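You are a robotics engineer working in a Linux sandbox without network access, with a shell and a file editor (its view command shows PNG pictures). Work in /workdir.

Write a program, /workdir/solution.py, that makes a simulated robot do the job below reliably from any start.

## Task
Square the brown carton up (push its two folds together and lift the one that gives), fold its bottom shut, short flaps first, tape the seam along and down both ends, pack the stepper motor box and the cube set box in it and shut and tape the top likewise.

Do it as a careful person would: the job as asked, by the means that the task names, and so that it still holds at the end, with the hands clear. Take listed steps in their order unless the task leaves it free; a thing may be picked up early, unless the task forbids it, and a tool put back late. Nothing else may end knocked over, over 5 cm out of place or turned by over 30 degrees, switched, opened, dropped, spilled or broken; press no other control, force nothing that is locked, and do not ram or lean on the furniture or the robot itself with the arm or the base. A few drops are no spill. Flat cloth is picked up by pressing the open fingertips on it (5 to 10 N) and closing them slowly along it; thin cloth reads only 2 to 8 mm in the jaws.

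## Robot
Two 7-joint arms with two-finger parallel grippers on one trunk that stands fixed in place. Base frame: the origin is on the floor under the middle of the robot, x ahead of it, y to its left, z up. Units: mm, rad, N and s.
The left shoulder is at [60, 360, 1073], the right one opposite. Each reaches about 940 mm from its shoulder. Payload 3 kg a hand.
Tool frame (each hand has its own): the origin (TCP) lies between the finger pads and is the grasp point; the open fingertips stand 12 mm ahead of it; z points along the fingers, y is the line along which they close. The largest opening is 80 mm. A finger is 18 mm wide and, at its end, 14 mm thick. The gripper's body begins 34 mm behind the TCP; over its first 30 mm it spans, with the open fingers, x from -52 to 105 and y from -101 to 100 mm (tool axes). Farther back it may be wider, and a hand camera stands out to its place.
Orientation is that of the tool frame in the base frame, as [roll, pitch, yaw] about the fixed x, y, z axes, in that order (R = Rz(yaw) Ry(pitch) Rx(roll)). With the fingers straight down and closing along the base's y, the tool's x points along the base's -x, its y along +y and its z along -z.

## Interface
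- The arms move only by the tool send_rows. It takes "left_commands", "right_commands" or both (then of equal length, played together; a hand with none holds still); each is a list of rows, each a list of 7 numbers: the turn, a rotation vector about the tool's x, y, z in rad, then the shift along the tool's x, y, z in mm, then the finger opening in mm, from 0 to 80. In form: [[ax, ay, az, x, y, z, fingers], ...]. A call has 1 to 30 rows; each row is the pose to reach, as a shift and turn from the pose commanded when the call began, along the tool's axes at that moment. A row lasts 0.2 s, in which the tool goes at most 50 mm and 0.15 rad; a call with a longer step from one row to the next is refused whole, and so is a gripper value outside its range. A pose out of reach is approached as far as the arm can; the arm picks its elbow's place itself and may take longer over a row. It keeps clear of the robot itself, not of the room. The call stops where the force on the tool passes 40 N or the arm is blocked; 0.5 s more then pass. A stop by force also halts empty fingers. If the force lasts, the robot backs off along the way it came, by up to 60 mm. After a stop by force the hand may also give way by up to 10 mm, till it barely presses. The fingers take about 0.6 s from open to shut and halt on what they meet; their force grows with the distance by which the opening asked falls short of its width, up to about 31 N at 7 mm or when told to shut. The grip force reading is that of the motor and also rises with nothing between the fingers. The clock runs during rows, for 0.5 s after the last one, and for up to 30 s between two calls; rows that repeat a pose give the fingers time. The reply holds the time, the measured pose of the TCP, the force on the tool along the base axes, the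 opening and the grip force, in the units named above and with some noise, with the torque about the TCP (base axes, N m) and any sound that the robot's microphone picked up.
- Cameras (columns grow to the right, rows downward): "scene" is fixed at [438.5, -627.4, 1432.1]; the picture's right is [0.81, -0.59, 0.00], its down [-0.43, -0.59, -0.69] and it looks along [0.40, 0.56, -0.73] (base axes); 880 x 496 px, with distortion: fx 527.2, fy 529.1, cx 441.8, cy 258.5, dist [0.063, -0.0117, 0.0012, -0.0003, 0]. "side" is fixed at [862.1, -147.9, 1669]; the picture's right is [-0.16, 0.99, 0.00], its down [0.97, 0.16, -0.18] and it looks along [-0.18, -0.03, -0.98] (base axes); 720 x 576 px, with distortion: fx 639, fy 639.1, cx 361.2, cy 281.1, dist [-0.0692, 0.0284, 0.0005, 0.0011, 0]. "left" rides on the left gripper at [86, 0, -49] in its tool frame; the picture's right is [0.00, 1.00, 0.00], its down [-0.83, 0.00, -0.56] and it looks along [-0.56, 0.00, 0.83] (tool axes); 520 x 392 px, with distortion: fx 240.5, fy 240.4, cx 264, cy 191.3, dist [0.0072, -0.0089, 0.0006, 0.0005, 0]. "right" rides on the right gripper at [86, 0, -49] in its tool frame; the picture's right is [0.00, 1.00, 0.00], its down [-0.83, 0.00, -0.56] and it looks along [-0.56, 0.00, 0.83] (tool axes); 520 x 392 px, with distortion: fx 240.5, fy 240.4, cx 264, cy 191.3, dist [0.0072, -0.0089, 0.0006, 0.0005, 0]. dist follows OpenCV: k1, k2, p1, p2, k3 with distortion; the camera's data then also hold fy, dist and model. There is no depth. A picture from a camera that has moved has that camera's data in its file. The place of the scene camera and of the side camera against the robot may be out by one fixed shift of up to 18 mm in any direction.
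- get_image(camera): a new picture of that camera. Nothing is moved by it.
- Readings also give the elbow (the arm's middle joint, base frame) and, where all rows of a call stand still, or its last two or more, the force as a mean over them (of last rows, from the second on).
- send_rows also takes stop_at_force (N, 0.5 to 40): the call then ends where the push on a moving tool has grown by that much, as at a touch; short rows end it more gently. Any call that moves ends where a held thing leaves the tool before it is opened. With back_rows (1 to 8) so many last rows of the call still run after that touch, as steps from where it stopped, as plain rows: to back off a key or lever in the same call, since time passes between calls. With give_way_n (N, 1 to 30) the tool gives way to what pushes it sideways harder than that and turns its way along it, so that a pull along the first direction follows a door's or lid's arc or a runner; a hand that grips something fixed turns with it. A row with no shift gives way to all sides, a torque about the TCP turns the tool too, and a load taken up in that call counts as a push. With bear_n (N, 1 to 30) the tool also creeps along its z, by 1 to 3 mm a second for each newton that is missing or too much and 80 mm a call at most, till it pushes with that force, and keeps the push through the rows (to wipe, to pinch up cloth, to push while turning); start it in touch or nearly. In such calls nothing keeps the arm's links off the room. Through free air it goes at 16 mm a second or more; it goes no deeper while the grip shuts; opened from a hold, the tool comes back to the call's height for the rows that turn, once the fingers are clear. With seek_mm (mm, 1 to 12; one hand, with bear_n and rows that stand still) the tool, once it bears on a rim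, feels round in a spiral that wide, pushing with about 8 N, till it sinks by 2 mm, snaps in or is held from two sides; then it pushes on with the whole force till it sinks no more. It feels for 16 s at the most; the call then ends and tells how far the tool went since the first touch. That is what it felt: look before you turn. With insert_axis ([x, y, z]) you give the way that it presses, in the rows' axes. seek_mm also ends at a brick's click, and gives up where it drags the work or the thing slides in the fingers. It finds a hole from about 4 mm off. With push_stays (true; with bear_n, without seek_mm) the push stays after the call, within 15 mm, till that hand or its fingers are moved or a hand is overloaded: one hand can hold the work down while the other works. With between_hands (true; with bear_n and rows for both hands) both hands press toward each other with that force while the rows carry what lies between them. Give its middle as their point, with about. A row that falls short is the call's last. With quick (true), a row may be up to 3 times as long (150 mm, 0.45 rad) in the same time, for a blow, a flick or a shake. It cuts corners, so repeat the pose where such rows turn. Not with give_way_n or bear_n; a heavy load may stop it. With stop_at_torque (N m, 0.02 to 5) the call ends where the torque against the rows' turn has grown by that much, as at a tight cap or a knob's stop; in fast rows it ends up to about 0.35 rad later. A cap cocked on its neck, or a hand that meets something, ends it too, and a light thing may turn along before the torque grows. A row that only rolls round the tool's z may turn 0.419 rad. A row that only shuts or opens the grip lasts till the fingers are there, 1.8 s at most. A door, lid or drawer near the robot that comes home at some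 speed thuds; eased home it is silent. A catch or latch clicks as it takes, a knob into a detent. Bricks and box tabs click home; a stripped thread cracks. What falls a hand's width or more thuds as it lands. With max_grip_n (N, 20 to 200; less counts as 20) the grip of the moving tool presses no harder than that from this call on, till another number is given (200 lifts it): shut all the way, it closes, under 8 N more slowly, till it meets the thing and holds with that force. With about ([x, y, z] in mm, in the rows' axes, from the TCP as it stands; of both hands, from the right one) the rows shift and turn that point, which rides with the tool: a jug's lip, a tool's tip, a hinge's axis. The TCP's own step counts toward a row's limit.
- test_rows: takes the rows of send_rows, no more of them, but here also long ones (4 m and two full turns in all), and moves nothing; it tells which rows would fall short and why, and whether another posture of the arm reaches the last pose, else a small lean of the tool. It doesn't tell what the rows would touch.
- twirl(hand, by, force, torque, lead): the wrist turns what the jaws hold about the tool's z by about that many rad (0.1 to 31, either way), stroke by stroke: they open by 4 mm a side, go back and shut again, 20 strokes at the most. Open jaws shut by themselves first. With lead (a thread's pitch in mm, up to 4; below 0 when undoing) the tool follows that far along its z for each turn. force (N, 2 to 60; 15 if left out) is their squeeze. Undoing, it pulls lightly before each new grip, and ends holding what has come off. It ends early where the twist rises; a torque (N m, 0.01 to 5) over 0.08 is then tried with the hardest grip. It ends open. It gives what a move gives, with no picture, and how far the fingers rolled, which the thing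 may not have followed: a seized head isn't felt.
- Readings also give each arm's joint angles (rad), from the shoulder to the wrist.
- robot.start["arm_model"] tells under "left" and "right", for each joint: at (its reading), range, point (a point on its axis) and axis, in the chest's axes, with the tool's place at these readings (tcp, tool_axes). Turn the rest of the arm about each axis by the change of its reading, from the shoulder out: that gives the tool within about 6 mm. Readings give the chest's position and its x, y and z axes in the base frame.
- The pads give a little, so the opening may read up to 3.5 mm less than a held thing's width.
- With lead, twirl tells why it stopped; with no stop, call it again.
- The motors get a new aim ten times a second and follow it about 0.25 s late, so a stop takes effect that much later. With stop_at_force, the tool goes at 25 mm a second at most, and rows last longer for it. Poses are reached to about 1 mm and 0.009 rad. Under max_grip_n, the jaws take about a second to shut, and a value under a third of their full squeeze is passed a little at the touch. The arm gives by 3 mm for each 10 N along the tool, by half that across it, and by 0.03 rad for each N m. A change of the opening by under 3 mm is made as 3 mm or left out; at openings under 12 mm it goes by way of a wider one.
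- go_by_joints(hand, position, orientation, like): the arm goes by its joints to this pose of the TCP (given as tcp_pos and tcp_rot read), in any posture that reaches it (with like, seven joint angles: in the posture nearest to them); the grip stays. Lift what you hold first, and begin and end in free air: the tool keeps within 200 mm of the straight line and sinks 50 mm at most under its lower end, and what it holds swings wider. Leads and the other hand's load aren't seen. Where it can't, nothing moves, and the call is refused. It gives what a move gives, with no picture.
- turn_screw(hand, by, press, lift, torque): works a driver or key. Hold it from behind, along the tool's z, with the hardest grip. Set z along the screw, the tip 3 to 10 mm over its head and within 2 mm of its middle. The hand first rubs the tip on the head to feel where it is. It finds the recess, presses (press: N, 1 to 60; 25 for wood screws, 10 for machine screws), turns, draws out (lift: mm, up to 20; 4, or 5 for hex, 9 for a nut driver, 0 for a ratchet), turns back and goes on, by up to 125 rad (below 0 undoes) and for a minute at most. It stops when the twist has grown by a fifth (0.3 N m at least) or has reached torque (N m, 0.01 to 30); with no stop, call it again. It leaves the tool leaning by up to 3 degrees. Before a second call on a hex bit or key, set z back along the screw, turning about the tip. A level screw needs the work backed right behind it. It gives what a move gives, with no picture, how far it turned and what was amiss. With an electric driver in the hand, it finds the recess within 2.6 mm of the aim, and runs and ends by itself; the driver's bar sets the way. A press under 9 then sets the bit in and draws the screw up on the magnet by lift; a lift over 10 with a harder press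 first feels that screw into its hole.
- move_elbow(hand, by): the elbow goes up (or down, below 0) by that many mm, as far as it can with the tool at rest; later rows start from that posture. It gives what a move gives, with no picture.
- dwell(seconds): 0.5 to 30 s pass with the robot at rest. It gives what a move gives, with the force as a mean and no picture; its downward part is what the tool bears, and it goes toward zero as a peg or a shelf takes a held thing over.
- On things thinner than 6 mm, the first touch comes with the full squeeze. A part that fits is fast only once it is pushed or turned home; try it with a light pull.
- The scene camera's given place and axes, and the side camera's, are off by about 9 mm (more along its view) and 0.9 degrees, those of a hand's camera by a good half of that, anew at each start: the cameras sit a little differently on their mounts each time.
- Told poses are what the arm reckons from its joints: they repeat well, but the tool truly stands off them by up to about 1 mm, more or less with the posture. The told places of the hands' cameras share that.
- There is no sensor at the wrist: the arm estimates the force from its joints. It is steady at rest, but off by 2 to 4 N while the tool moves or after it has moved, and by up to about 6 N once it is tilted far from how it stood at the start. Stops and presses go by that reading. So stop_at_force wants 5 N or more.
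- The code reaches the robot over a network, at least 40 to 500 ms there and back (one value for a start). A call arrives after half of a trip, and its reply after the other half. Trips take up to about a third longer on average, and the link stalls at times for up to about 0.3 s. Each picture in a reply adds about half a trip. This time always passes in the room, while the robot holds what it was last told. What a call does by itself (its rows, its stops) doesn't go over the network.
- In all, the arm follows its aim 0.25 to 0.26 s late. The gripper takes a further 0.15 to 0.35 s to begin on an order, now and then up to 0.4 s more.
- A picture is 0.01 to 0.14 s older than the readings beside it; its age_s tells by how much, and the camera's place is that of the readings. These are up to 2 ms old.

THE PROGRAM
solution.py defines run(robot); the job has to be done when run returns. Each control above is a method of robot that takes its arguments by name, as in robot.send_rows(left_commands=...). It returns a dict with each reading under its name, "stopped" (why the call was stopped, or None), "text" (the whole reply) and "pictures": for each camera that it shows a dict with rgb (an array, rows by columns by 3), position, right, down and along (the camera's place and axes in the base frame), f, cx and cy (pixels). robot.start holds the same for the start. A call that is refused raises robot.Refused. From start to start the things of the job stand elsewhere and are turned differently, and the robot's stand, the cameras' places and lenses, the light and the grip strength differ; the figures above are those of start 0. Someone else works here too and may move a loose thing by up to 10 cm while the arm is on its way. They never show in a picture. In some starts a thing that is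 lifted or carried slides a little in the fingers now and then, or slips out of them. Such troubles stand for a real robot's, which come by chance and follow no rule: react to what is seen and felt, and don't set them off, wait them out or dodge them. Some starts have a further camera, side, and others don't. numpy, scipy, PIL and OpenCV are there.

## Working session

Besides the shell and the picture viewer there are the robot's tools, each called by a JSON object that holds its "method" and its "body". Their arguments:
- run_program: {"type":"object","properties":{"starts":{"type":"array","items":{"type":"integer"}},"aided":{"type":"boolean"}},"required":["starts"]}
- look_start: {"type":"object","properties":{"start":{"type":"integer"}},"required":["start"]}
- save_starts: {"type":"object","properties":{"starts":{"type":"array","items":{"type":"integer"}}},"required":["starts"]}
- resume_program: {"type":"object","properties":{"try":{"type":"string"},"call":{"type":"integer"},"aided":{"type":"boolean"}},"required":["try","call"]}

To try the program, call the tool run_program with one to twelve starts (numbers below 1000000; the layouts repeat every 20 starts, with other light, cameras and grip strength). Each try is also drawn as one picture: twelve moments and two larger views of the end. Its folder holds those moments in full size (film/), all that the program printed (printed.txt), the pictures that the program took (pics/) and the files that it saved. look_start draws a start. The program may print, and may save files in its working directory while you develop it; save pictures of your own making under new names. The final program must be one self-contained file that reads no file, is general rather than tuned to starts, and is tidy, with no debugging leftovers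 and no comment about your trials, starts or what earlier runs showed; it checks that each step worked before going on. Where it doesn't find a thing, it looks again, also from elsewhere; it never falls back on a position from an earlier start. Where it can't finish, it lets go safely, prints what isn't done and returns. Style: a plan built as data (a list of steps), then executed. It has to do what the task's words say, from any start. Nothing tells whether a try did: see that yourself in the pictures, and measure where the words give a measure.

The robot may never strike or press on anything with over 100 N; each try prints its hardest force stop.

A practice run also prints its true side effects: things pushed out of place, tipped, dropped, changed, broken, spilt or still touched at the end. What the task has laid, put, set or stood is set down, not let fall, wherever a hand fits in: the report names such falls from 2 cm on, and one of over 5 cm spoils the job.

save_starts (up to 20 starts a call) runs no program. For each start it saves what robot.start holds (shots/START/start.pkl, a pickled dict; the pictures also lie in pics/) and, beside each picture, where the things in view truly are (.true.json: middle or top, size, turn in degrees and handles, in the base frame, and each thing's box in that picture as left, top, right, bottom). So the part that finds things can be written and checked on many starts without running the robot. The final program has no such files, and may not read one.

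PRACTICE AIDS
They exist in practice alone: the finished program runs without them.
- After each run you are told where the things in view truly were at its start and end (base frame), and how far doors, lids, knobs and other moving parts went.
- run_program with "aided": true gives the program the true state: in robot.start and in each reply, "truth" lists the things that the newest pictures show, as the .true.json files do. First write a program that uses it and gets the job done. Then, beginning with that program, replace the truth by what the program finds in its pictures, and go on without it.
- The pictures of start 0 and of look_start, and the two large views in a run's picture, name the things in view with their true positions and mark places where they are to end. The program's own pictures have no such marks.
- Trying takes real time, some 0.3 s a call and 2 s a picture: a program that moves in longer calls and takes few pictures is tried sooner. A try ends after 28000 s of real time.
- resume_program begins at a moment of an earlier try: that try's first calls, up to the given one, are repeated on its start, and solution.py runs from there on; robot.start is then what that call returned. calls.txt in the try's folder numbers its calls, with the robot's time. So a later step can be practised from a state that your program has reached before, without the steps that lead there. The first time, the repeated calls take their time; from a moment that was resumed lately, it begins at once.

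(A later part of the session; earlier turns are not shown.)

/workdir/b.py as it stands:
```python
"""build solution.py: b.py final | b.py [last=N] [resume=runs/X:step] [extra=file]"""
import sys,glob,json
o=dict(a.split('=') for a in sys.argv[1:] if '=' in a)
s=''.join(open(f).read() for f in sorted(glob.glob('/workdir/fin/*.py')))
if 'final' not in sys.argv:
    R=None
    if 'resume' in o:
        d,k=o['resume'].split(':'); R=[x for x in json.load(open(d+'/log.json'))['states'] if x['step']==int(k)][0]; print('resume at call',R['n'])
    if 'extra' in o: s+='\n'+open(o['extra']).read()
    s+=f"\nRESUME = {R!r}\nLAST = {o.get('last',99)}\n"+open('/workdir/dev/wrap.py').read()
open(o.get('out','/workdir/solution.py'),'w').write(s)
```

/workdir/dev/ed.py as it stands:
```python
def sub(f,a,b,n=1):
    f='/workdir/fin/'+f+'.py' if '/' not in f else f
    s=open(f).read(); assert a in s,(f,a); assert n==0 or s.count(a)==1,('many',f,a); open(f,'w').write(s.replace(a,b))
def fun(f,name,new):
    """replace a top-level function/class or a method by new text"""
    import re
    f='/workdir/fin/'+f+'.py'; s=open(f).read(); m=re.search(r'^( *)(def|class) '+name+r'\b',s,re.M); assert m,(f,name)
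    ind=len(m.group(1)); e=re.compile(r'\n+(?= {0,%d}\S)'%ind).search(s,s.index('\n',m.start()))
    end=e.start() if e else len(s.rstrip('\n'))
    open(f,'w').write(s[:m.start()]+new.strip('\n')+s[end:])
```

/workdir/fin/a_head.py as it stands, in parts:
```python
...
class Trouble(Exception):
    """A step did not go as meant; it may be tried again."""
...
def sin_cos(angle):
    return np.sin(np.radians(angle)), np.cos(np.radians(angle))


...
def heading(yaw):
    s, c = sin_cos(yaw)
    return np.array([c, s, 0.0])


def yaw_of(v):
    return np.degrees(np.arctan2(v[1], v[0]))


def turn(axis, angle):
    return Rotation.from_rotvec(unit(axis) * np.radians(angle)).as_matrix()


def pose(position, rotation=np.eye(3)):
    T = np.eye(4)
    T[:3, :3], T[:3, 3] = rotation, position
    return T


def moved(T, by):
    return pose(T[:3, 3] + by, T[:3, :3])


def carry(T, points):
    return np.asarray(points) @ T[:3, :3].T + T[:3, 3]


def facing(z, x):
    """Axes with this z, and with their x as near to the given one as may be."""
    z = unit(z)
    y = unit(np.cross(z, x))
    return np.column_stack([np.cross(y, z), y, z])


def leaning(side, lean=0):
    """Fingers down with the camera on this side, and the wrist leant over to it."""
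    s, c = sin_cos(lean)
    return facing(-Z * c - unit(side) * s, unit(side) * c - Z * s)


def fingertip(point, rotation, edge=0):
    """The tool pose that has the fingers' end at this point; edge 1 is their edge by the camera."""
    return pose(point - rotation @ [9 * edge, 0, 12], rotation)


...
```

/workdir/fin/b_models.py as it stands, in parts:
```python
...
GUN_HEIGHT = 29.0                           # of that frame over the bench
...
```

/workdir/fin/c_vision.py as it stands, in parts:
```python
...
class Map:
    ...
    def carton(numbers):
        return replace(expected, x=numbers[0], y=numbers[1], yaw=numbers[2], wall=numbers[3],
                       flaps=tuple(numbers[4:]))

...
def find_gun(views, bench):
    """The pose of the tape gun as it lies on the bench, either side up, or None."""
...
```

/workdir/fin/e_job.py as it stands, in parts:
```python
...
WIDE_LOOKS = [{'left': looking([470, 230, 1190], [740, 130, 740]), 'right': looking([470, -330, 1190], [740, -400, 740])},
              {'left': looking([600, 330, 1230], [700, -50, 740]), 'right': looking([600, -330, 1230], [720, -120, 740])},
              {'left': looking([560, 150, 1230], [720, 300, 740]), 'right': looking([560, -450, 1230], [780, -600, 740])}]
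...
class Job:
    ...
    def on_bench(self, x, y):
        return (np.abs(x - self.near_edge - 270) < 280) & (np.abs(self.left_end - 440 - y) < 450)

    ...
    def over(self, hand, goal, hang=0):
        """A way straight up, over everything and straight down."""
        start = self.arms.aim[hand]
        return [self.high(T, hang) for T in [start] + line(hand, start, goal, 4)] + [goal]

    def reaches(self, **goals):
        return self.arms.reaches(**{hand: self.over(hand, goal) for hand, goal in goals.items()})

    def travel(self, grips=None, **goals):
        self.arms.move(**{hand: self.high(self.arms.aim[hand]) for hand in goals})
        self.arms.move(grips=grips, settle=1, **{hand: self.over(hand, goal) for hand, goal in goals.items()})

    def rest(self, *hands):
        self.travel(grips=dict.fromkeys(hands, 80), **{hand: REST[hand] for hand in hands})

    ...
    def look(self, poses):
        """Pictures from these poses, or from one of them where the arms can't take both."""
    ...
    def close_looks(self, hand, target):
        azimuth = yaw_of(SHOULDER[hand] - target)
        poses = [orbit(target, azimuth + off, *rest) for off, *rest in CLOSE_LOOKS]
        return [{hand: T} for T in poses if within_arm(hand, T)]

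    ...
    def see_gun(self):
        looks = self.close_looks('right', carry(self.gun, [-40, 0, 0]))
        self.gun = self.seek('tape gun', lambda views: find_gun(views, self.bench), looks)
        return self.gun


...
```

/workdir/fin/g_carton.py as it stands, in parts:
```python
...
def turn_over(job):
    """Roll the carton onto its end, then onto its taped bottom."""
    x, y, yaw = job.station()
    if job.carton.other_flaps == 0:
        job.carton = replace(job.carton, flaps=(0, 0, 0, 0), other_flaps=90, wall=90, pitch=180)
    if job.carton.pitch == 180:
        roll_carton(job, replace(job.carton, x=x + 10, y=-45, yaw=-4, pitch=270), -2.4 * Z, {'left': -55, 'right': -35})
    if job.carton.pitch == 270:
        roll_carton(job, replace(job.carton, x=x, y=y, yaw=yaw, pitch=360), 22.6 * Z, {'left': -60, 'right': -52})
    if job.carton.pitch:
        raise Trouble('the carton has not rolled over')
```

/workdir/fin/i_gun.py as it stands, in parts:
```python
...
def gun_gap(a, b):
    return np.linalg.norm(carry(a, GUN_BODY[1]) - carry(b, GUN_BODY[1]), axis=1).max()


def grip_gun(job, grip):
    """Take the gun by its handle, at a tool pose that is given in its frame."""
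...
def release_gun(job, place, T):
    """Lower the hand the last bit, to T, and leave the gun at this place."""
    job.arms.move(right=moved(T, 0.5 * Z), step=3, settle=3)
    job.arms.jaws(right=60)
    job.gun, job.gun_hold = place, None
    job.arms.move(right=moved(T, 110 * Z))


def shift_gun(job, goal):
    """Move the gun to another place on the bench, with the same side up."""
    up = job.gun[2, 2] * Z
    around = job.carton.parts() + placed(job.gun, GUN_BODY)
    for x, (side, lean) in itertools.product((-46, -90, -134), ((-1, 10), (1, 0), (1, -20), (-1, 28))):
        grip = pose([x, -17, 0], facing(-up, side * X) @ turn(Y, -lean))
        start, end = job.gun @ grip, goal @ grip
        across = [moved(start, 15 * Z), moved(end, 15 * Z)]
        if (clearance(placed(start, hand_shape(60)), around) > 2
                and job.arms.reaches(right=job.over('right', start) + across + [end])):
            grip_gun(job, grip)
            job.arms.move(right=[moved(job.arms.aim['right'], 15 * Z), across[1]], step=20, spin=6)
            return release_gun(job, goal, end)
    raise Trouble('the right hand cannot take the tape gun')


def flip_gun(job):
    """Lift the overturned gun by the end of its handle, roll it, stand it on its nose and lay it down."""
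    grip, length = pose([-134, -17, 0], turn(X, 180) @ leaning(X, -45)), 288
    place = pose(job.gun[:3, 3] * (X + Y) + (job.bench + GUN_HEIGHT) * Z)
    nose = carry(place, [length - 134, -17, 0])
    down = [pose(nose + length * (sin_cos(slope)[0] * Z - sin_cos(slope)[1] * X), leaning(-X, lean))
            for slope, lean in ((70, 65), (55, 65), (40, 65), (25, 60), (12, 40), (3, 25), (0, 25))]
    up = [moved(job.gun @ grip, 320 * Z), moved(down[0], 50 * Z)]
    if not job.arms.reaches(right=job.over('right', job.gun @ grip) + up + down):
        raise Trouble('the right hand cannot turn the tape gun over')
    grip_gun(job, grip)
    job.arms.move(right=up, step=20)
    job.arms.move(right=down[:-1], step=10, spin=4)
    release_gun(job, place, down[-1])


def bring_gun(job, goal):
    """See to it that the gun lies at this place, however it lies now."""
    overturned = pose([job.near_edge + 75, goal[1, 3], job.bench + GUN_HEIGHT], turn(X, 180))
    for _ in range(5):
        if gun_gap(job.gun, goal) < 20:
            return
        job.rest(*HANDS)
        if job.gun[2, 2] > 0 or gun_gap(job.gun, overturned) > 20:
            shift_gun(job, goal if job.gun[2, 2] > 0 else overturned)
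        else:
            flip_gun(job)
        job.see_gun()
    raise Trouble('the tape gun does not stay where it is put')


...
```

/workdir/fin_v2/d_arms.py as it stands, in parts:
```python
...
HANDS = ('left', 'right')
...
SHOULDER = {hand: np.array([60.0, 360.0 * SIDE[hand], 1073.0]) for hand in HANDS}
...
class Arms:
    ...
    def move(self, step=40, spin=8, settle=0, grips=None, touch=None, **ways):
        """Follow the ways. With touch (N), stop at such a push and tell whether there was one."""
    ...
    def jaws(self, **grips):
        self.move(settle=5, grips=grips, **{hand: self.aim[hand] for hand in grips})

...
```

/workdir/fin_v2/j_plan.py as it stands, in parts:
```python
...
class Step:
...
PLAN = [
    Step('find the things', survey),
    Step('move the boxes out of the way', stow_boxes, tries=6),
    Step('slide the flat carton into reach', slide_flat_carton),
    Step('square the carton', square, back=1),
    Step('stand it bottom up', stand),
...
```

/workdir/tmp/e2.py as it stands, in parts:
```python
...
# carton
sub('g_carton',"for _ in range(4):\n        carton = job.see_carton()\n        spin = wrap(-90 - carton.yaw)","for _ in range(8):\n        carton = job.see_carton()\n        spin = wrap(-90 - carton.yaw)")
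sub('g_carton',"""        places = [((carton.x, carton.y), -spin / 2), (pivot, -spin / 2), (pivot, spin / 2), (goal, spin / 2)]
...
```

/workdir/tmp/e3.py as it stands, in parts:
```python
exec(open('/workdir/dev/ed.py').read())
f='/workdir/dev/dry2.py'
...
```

View /workdir/tmp/m.png

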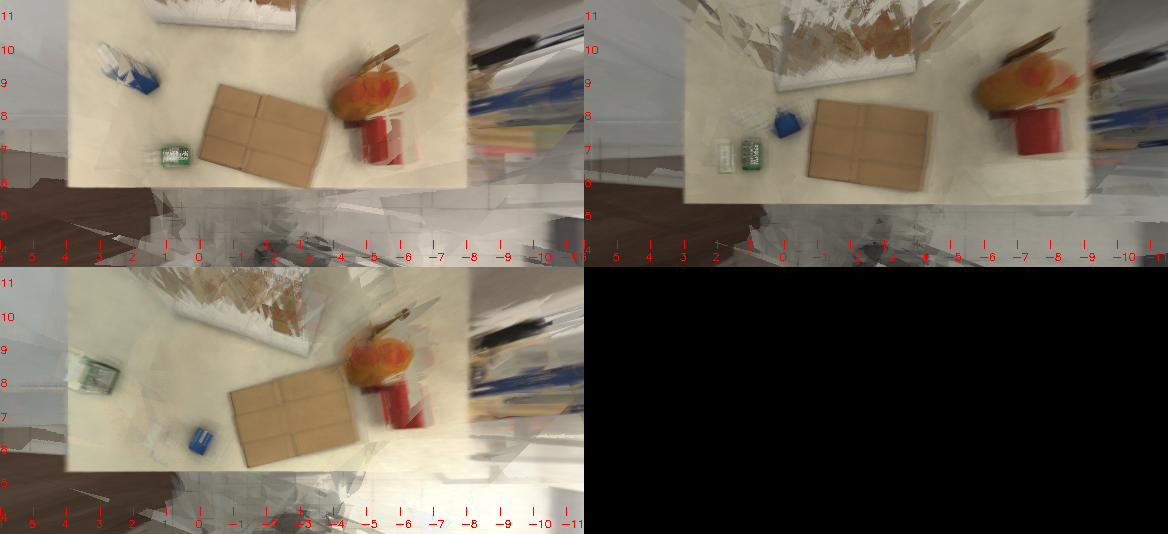

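```bash
cd /workdir && cat > tmp/e4.py <<'E'
exec(open('/workdir/dev/ed.py').read())
fun('i_gun','flip_gun','''
def flip_gun(job):
    """Turn the gun end over end: lift the end of its handle, stand it on its nose and lay it down the other way.

    The hand makes part of that turn; for the rest the handle pivots in the jaws."""
    forward, length = job.gun[:3, 0], 288
    start = pose(carry(job.gun, [-134, -17, 0]), leaning(forward, -45))
    down = [pose(start[:3, 3] + length * (s * Z + c * forward), leaning(forward, lean))
            for slope, lean in ((70, 65), (55, 62), (40, 55), (25, 42), (12, 30), (3, 22), (0, 22))
            for s, c in [sin_cos(slope)]]
    up = [moved(start, 300 * Z), moved(down[0], 35 * Z)]
    if not job.arms.reaches(right=job.over('right', start) + up + down):
        raise Trouble('the right hand cannot turn the tape gun over')
    grip_gun(job, np.linalg.inv(job.gun) @ start)
    job.arms.move(right=up, step=20, spin=6)
    job.arms.move(right=down[:-1], step=10, spin=4)
    release_gun(job, job.gun @ pose(20 * X, turn(Y, 180)), down[-1])
''')
sub('i_gun',"overturned = pose([job.near_edge + 75, goal[1, 3], job.bench + GUN_HEIGHT], turn(X, 180))",
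"overturned = pose([job.near_edge + 100, job.carton.y - 445, job.bench + GUN_HEIGHT], facing(-Z, -Y))")
sub('g_carton',"replace(job.carton, x=x, y=y, yaw=yaw, pitch=360)","replace(job.carton, x=x - 6, y=y + 6, yaw=yaw, pitch=360)")
sub('e_job',"(np.abs(self.left_end - 440 - y) < 450)","(np.abs(self.left_end - 440 - y) < 450)")
E
python tmp/e4.py;  for d in 800,-480,180,180 760,-480,180,180 700,-400,70,180 700,-450,0,180 650,-380,-100,0; do echo $d; DROP=$d python dev/dry2.py 11 7| grep -v "joints" | cut -c1-170; done
```

```text
800,-480,180,180
=== layout 11
Trouble (r): the right hand cannot take the tape gun.
Not done: r.
calls 34
=== layout 7
Trouble (r): the right hand cannot take the tape gun.
Not done: r.
calls 34
760,-480,180,180
=== layout 11
The carton is packed, shut and taped.
calls 78
=== layout 7
The carton is packed, shut and taped.
calls 78
700,-400,70,180
=== layout 11
The carton is packed, shut and taped.
calls 79
=== layout 7
The carton is packed, shut and taped.
calls 79
700,-450,0,180
=== layout 11
The carton is packed, shut and taped.
calls 78
=== layout 7
The carton is packed, shut and taped.
calls 78
650,-380,-100,0
=== layout 11
The carton is packed, shut and taped.
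calls 47
=== layout 7
The carton is packed, shut and taped.
calls 47
```

```bash
cd /workdir && cat > tmp/e5.py <<'E'
exec(open('/workdir/dev/ed.py').read())
sub('i_gun','''    """Move the gun to another place on the bench, with the same side up."""''','''    """Move the gun to another place on the bench, with the same side up; tell whether the hand could."""''')
sub('i_gun','''            return release_gun(job, goal, end)
    raise Trouble('the right hand cannot take the tape gun')
''','''            release_gun(job, goal, end)
            return True
    return False


def draw_gun(job, toward):
    """Press on the roll of a gun whose handle no grip reaches, and slide it a little toward a place."""
    top = carry(job.gun, [35, 7, 0]) + 26 * Z
    start = fingertip(top, leaning(heading(yaw_of(SHOULDER['right'] - top)), 30), 1)
    job.travel(right=moved(start, 40 * Z), grips={'right': 30})
    job.arms.move(right=moved(start, -7 * Z), step=5, settle=2)
    job.arms.move(right=moved(start, 80 * heading(yaw_of(toward - top)) - 7 * Z), step=10, settle=2)
''')
sub('i_gun','''        if job.gun[2, 2] > 0 or gun_gap(job.gun, overturned) > 20:
            shift_gun(job, goal if job.gun[2, 2] > 0 else overturned)
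        else:
            flip_gun(job)
''','''        if gun_gap(job.gun, overturned) < 20:
            flip_gun(job)
        elif not shift_gun(job, goal if job.gun[2, 2] > 0 else overturned):
            draw_gun(job, overturned[:3, 3])
''')
sub('i_gun',"for _ in range(5):\n        if gun_gap(job.gun, goal)","for _ in range(7):\n        if gun_gap(job.gun, goal)")
E
python tmp/e5.py; cat > dev/probe2.py <<'E'
def _p1(job):
    job.see_gun()
    place = pose([job.near_edge + 100, job.carton.y - 445, job.bench + GUN_HEIGHT], facing(Z, -Y))
    shift_gun(job, place); job.see_gun(); job.rest(*HANDS); flip_gun(job)
    for l in job.close_looks('right', job.gun[:3, 3]) + WIDE_LOOKS[:1]:
        find_gun(job.look(l), job.bench)
PLAN[8:] = [Step('p1', _p1, tries=1), Step('back', return_gun, tries=2), Step('ready', ready_gun), Step('tape', tape, tries=1), Step('ret', return_gun), Step('check', check_tape, tries=1)]
E
python b.py resume=runs/040_start4:8 extra=dev/probe2.py
```

```text
resume at call 143
```

```bash
cd /workdir; ls runs | tail -20; wc -l fin/*; cat dev/probe2.py
```

```text
033_start8
034_start2
035_start15
036_start15
037_start15
038_start15
038_start6
039_start6
040_start0
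040_start1
040_start10
040_start11
040_start12
040_start13
040_start3
040_start4
040_start5
040_start7
040_start8
040_start9
   95 fin/a_head.py
  126 fin/b_models.py
  388 fin/c_vision.py
  117 fin/d_arms.py
  149 fin/e_job.py
  185 fin/f_boxes.py
  170 fin/g_carton.py
   99 fin/h_flaps.py
  111 fin/i_gun.py
  144 fin/j_tape.py
   75 fin/k_plan.py
 1659 total
def _p1(job):
    job.see_gun()
    place = pose([job.near_edge + 100, job.carton.y - 445, job.bench + GUN_HEIGHT], facing(Z, -Y))
    shift_gun(job, place); job.see_gun(); job.rest(*HANDS); flip_gun(job)
    for l in job.close_looks('right', job.gun[:3, 3]) + WIDE_LOOKS[:1]:
        find_gun(job.look(l), job.bench)
PLAN[8:] = [Step('p1', _p1, tries=1), Step('back', return_gun, tries=2), Step('ready', ready_gun), Step('tape', tape, tries=1), Step('ret', return_gun), Step('check', check_tape, tries=1)]
```

```bash
cd /workdir; cat fin/a_head* fin/b_models* fin/d_arms*
```

```text
"""Square a flat carton, shut and tape its bottom, pack two boxes in it, shut and tape its top.

Things are found with the two hand cameras, by fitting their shapes to coloured outlines.
The job is the list PLAN at the end of the file. Lengths are in mm, angles in degrees.
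"""
import itertools
from collections import Counter
from dataclasses import dataclass, replace

import cv2
import numpy as np
from scipy.optimize import least_squares
from scipy.spatial.transform import Rotation


class Trouble(Exception):
    """A step did not go as meant; it may be tried again."""


def attempt(name, act, *args):
    """Tell whether this went well, and print what went wrong if not."""
    try:
        act(*args)
    except Trouble as trouble:
        print(f'Trouble ({name}): {trouble}.')
        return False
    return True


# ---------------------------------------------------------------- geometry

X, Y, Z = np.eye(3)


def unit(v):
    return np.asarray(v, float) / np.linalg.norm(v)


def sin_cos(angle):
    return np.sin(np.radians(angle)), np.cos(np.radians(angle))


def wrap(angle, period=360):
    return (angle + period / 2) % period - period / 2


def heading(yaw):
    s, c = sin_cos(yaw)
    return np.array([c, s, 0.0])


def yaw_of(v):
    return np.degrees(np.arctan2(v[1], v[0]))


def turn(axis, angle):
    return Rotation.from_rotvec(unit(axis) * np.radians(angle)).as_matrix()


def pose(position, rotation=np.eye(3)):
    T = np.eye(4)
    T[:3, :3], T[:3, 3] = rotation, position
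    return T


def moved(T, by):
    return pose(T[:3, 3] + by, T[:3, :3])


def carry(T, points):
    return np.asarray(points) @ T[:3, :3].T + T[:3, 3]


def facing(z, x):
    """Axes with this z, and with their x as near to the given one as may be."""
    z = unit(z)
    y = unit(np.cross(z, x))
    return np.column_stack([np.cross(y, z), y, z])


def leaning(side, lean=0):
    """Fingers down with the camera on this side, and the wrist leant over to it."""
    s, c = sin_cos(lean)
    return facing(-Z * c - unit(side) * s, unit(side) * c - Z * s)


def fingertip(point, rotation, edge=0):
    """The tool pose that has the fingers' end at this point; edge 1 is their edge by the camera."""
    return pose(point - rotation @ [9 * edge, 0, 12], rotation)


def flat_distance(a, b):
    return np.hypot(a[0] - b[0], a[1] - b[1])


# ---------------------------------------------------------------- shapes: lists of convex parts

LENGTH, WIDTH, BOARD, FLAP = 200.0, 140.0, 3.2, 70.5
LONG_HINGE, SHORT_HINGE = 45.7, 41.8        # from the middle of the walls to the flaps' creases
FLAT = 2.3                                  # the angle between the walls of the flat carton
STEPPER, CUBE = 'stepper motor box', 'cube set box'
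BOX_SIZE = {STEPPER: (70.0, 50.0, 50.0), CUBE: (80.0, 55.0, 30.0)}
BOX_COLOUR = {STEPPER: 'blue', CUBE: 'green'}
ROLLER = np.array([141.5, -50.5, 0.0])      # in the gun's frame, whose x runs from handle to nose
GUN_HEIGHT = 29.0                           # of that frame over the bench
CORNERS = np.array(list(itertools.product((-1.0, 1.0), repeat=3)))


def block(xs, ys, zs):
    return np.array(list(itertools.product(xs, ys, zs)), float)


def disc(x, y, zs, radius):
    rim = np.linspace(0, 2 * np.pi, 24, endpoint=False)
    return np.array([[x + radius * np.cos(a), y + radius * np.sin(a), z] for a in rim for z in zs])


def placed(T, parts):
    return [carry(T, part) for part in parts]


def lowest(parts):
    return np.vstack(parts)[:, 2].min()


def highest(parts):
    return np.vstack(parts)[:, 2].max()


@dataclass(frozen=True)
class Carton:
    """The carton at rest on the bench.

    Its frame lies at its middle, with x along the long walls and z toward the end that is worked on.
    Flaps are listed by their side (-y, +x, +y, -x); 0 is straight out and 90 is shut."""
    bench: float
    x: float
    y: float
    yaw: float
    wall: float = FLAT
    flaps: tuple = (0, 0, 0, 0)
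    other_flaps: float = 0
    roll: float = 90
    pitch: float = 0

    def shape(self):
        s, c = sin_cos(self.wall)
        long, short = X * LENGTH / 2, np.array([c, s, 0]) * WIDTH / 2
        parts = []
        for i, (middle, along) in enumerate(((-short, long), (long, short), (short, -long), (-long, -short))):
            way = unit(along)
            out = np.array([way[1], -way[0], 0])
            middle, hinge = middle + out * BOARD / 2, (LONG_HINGE, SHORT_HINGE)[i % 2]
            parts.append(middle + CORNERS @ [along, out * BOARD / 2, Z * hinge])
            for end, angle in ((Z, self.flaps[i]), (-Z, self.other_flaps)):
                s, c = sin_cos(angle)
                reach = (end * c - out * s) * FLAP / 2
                parts.append(middle + end * hinge + reach
                             + CORNERS @ [along - 3.5 * way, (out * c + end * s) * BOARD / 2, reach])
        return parts

    def axes(self):
        return Rotation.from_euler('xyz', [self.roll, self.pitch, self.yaw], degrees=True).as_matrix()

    def parts(self):
        parts = placed(pose([self.x, self.y, 0], self.axes()), self.shape())
        return [part + rise for rise in [Z * (self.bench - lowest(parts))] for part in parts]

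    def frame(self):
        return pose(np.mean(self.parts()[::3], axis=(0, 1)), self.axes())

    def mouth(self):
        """The same frame, at the level of the long flaps' creases."""
        return self.frame() @ pose(Z * LONG_HINGE)


@dataclass(frozen=True)
class Box:
    """A box at rest on a level; its size is given as it stands, the longer side first."""
    level: float
    x: float
    y: float
    yaw: float
    size: tuple

    def frame(self):
        return pose([self.x, self.y, self.level], turn(Z, self.yaw))

    def parts(self):
        return placed(self.frame(), [(CORNERS + Z) * self.size / 2])


HANDLE, HUB = block((-150.5, -24), (-26.5, -7), (-10.5, 15)), disc(36.2, 10, (25.3,), 36.4)
GUN_RED = {0: [HANDLE, HUB], 180: [HANDLE * [1, 1, -1], HUB[HUB[:, 1] > 15] * [1, 1, -1]]}     # by its roll
GUN_BODY = [block((-152, -24), (-28, -6), (-15, 16)), block((-30, 154), (-63, 65), (-29, 26))]


def finger_shape(opening):
    return [block((-9, 9), (s * opening / 2, s * (opening / 2 + thick)), zs)
            for s in (-1, 1) for thick, zs in ((14, (-8, 12)), (19, (-20, -8)), (26, (-36, -20)))]


def hand_shape(opening):
    return finger_shape(opening) + [block((-24, 24), (-101, 101), (-100, -35)),
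                                    block((-52, -20), (-15, 15), (-85, -45)),
                                    block((20, 106), (-17, 17), (-85, -47))]


def clearance(parts, others):
    """A lower bound of the gap between two sets of blocks; below 0 where they overlap."""
    least = np.inf
    for a, b in itertools.product(parts, others):
        edges = [part[[4, 2, 1]] - part[0] for part in (a, b)]
        ways = np.vstack([*edges, np.cross(edges[0][:, None], edges[1][None]).reshape(-1, 3)])
        size = np.linalg.norm(ways, axis=1)
        ways = ways[size > 1e-6] / size[size > 1e-6, None]
        p, q = a @ ways.T, b @ ways.T
        least = min(least, np.maximum(p.min(0) - q.max(0), q.min(0) - p.max(0)).max())
    return least


# ---------------------------------------------------------------- moving

HANDS = ('left', 'right')
SIDE = {'left': 1, 'right': -1}
SHOULDER = {hand: np.array([60.0, 360.0 * SIDE[hand], 1073.0]) for hand in HANDS}
WRIST_MIDDLE = {'left': -65, 'right': 40}       # the middle of the yaws that each wrist can take
DOWN = leaning(-X)
REST = {hand: pose([500, 360 * SIDE[hand], 1080], DOWN) for hand in HANDS}
EASY_JOINTS = [0.0, -0.3, 0.0, 2.4, 0.0, 1.1, 0.0]


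def coordinates(hand, T):
    """A pose as position, tilt from straight down and yaw; a line in these never overwinds the wrist."""
    axis = np.cross(-Z, T[:3, 2])
    tilt = axis * np.arctan2(np.linalg.norm(axis), -T[2, 2]) / (np.linalg.norm(axis) + 1e-9)
    yaw = yaw_of(Rotation.from_rotvec(-tilt).apply(-T[:3, 0]))
    return np.r_[T[:3, 3], np.degrees(tilt), WRIST_MIDDLE[hand] + wrap(yaw - WRIST_MIDDLE[hand])]


def line(hand, start, end, count):
    """So many poses from just after start to end."""
    return [pose(c[:3], Rotation.from_rotvec(np.radians(c[3:6])).as_matrix() @ turn(Z, c[6]) @ DOWN)
            for c in np.linspace(coordinates(hand, start), coordinates(hand, end), count + 1)[1:]]


def within_arm(hand, T):
    """A first, rough test of reach."""
    return np.linalg.norm(T[:3, 3] - 210 * T[:3, 2] - SHOULDER[hand]) < 790


class Arms:
    """Both arms. A way is a pose or a list of poses; the hands pass those of their ways together."""

    def __init__(self, robot):
        self.robot, self.reply, self.sounds = robot, robot.start, []
        self.aim = {hand: self.at(hand) for hand in HANDS}
        self.grip = {hand: min(max(self.opening(hand), 0), 80) for hand in HANDS}

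    def at(self, hand):
        return pose(self.reply[hand + '_tcp_pos'],
                    Rotation.from_euler('xyz', self.reply[hand + '_tcp_rot']).as_matrix())

    def force(self, hand):
        return np.array(self.reply[hand + '_contact_force'])

    def opening(self, hand):
        return self.reply[hand + '_opening']

    def paths(self, ways, step, spin):
        """The ways cut into steps of at most so many mm and degrees."""
        ways = {hand: way if isinstance(way, list) else [way] for hand, way in ways.items()}
        paths = {hand: [self.aim[hand]] for hand in ways}
        for k in range(max(map(len, ways.values()))):
            legs = {hand: (paths[hand][-1], way[min(k, len(way) - 1)]) for hand, way in ways.items()}
            spans = [coordinates(hand, end) - coordinates(hand, start) for hand, (start, end) in legs.items()]
            count = max(max(np.linalg.norm(d[:3]) / step, (np.linalg.norm(d[3:6]) + abs(d[6])) / spin) for d in spans)
            for hand, leg in legs.items():
                paths[hand] += line(hand, *leg, int(np.ceil(count - 1e-3)))
        return {hand: path[1:] for hand, path in paths.items()}

    def commands(self, paths):
        rows = {}
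        for hand, path in paths.items():
            steps = [np.linalg.inv(self.aim[hand]) @ T for T in path]
            rows[hand + '_commands'] = [np.r_[Rotation.from_matrix(T[:3, :3]).as_rotvec(), T[:3, 3],
                                              self.grip[hand]].tolist() for T in steps]
        return rows

    def reaches(self, **ways):
        paths = {hand: path or [self.aim[hand]] for hand, path in self.paths(ways, 250, 45).items()}
        try:
            return self.robot.test_rows(**self.commands(paths))['text'].startswith('every row is in reach')
        except self.robot.Refused:
            return False

    def move(self, step=40, spin=8, settle=0, grips=None, touch=None, **ways):
        """Follow the ways. With touch (N), stop at such a push and tell whether there was one."""
        self.grip.update(grips or {})
        paths = self.paths(ways, step, spin)
        for hand, path in paths.items():
            path += (path or [self.aim[hand]])[-1:] * settle
        for first in range(0, max(map(len, paths.values())), 30):
            part = {hand: path[first:first + 30] for hand, path in paths.items()}
            self.hear(self.robot.send_rows(**self.commands(part), **({'stop_at_force': touch} if touch else {})))
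            stopped = self.reply['stopped'] or ('out of reach' in self.reply['text'] and 'a pose is out of reach')
            if stopped:
                self.aim.update({hand: self.at(hand) for hand in paths})
                if touch and 'as was asked' in stopped:
                    return True
                raise Trouble(stopped.split(';')[0])
            self.aim.update({hand: path[-1] for hand, path in part.items()})
        return False

    def hear(self, reply):
        self.reply = reply
        self.sounds += [word for text in reply['text'].split('\n') if text.startswith('heard')
                        for word in text.replace(',', ' ').split()[1:]]

    def jaws(self, **grips):
        self.move(settle=5, grips=grips, **{hand: self.aim[hand] for hand in grips})

    def wait(self, seconds):
        self.hear(self.robot.dwell(seconds=seconds))

    def ease(self, hand):
        """Take an easy posture at the present pose, which also makes the aim exact again."""
        T = self.aim[hand]
        try:
            self.hear(self.robot.go_by_joints(
                hand=hand, position=T[:3, 3].tolist(), like=EASY_JOINTS,
                orientation=Rotation.from_matrix(T[:3, :3]).as_euler('xyz').tolist()))
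        except self.robot.Refused:
            return
        if self.reply['stopped']:
            self.aim[hand] = self.at(hand)
```

{"method": "resume_program", "body": {"try": "040_start4", "call": 143, "aided": true}}

```text
start 4: the program ran to its end; ended at 481 s after 111 calls; force stops 0; side effects: none; picture: runs/041_start4/film.png
truly, at the start (base frame, mm): brown carton middle [761.0, -119.0, 742.0], turned -106.0 degrees; stepper motor box middle [909.0, 163.0, 765.0], turned 34.0 degrees; brown carton inside top [723.0, -108.0, 813.0], turned -106.0 degrees; cube set box middle [679.0, 76.0, 755.0], turned -87.0 degrees; brown carton back bottom flap middle [644.0, -231.0, 751.0], turned to 0.0 degrees (shut 90.0, open 0.0); brown carton right bottom flap middle [639.0, -261.0, 744.0], turned to -0.0 degrees (shut 90.0, open 0.0); brown carton back wall middle [722.0, -254.0, 751.0], turned to 178.0 degrees (shut 90.0, open 0.0); brown carton front bottom flap middle [683.0, -97.0, 742.0], turned to 0.0 degrees (shut 90.0, open 0.0); brown carton back top flap middle [800.0, -276.0, 751.0], turned to 0.0 degrees (shut 90.0, open 0.0); brown carton left bottom flap middle [695.0, -69.0, 748.0], turned to 0.0 degrees (shut 90.0, open 0.0); brown carton left wall middle [769.0, -91.0, 748.0], turned to 2.0 degrees (shut 90.0, open 0.0); red tape gun middle [804.0, -451.0, 769.0], turned 4.0 degrees; brown carton front top flap middle [839.0, -142.0, 742.0], turned to 0.0 degrees (shut 90.0, open 0.0); brown carton left top flap middle [843.0, -112.0, 748.0], turned to 0.0 degrees (shut 90.0, open 0.0)
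truly, at the end (base frame, mm): brown carton middle [706.0, -9.0, 856.0], turned 166.0 degrees; stepper motor box middle [645.0, 347.0, 765.0], turned 0.0 degrees; brown carton inside top [690.0, -79.0, 896.0], turned 166.0 degrees; cube set box middle [795.0, 347.0, 755.0], turned -180.0 degrees; brown carton back bottom flap middle [674.0, -120.0, 924.0], turned to 53.2 degrees (shut 90.0, open 0.0); brown carton back wall middle [667.0, -148.0, 856.0], turned to 92.6 degrees (shut 90.0, open 0.0); brown carton right bottom flap middle [622.0, -64.0, 895.0], turned to 95.4 degrees (shut 90.0, open 0.0); brown carton right wall middle [588.0, -55.0, 856.0], turned to 87.4 degrees (shut 90.0, open 0.0); red tape gun middle [687.0, -535.0, 767.0], turned 91.0 degrees; brown carton back top flap middle [667.0, -147.0, 775.0], turned to 0.4 degrees (shut 90.0, open 0.0); brown carton left bottom flap middle [751.0, -93.0, 896.0], turned to 93.7 degrees (shut 90.0, open 0.0); brown carton front bottom flap middle [700.0, -37.0, 923.0], turned to 53.2 degrees (shut 90.0, open 0.0); brown carton right top flap middle [588.0, -54.0, 779.0], turned to 0.0 degrees (shut 90.0, open 0.0); brown carton left wall middle [786.0, -103.0, 856.0], turned to 87.4 degrees (shut 90.0, open 0.0)
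truly, parts that move: brown carton back bottom flap turns from 90 (shut) to 0 (open) degrees: 0 at the start, -55.9 to 90.5 on the way, 53.2 at the end; brown carton right bottom flap turns from 90 (shut) to 0 (open) degrees: -0 at the start, -0 to 157.5 on the way, 95.4 at the end; brown carton back wall turns from 90 (shut) to 0 (open) degrees: 178 at the start, 45 to 178 on the way, 92.6 at the end; brown carton front bottom flap turns from 90 (shut) to 0 (open) degrees: 0 at the start, -54.6 to 90.5 on the way, 53.2 at the end; brown carton back top flap turns from 90 (shut) to 0 (open) degrees: 0 at the start, -1.5 to 0.8 on the way, 0.4 at the end; brown carton left bottom flap turns from 90 (shut) to 0 (open) degrees: 0 at the start, 0 to 154.5 on the way, 93.7 at the end; brown carton left wall turns from 90 (shut) to 0 (open) degrees: 2 at the start, 2 to 135 on the way, 87.4 at the end; brown carton front top flap turns from 90 (shut) to 0 (open) degrees: 0 at the start, -0.2 to 4.1 on the way, -0.1 at the end
#230 Trouble (back): the fingers met something over the tape gun.
#249 Trouble (back): the fingers met something over the tape gun.
#254 Not done: back; ready; tape; ret; check.
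```

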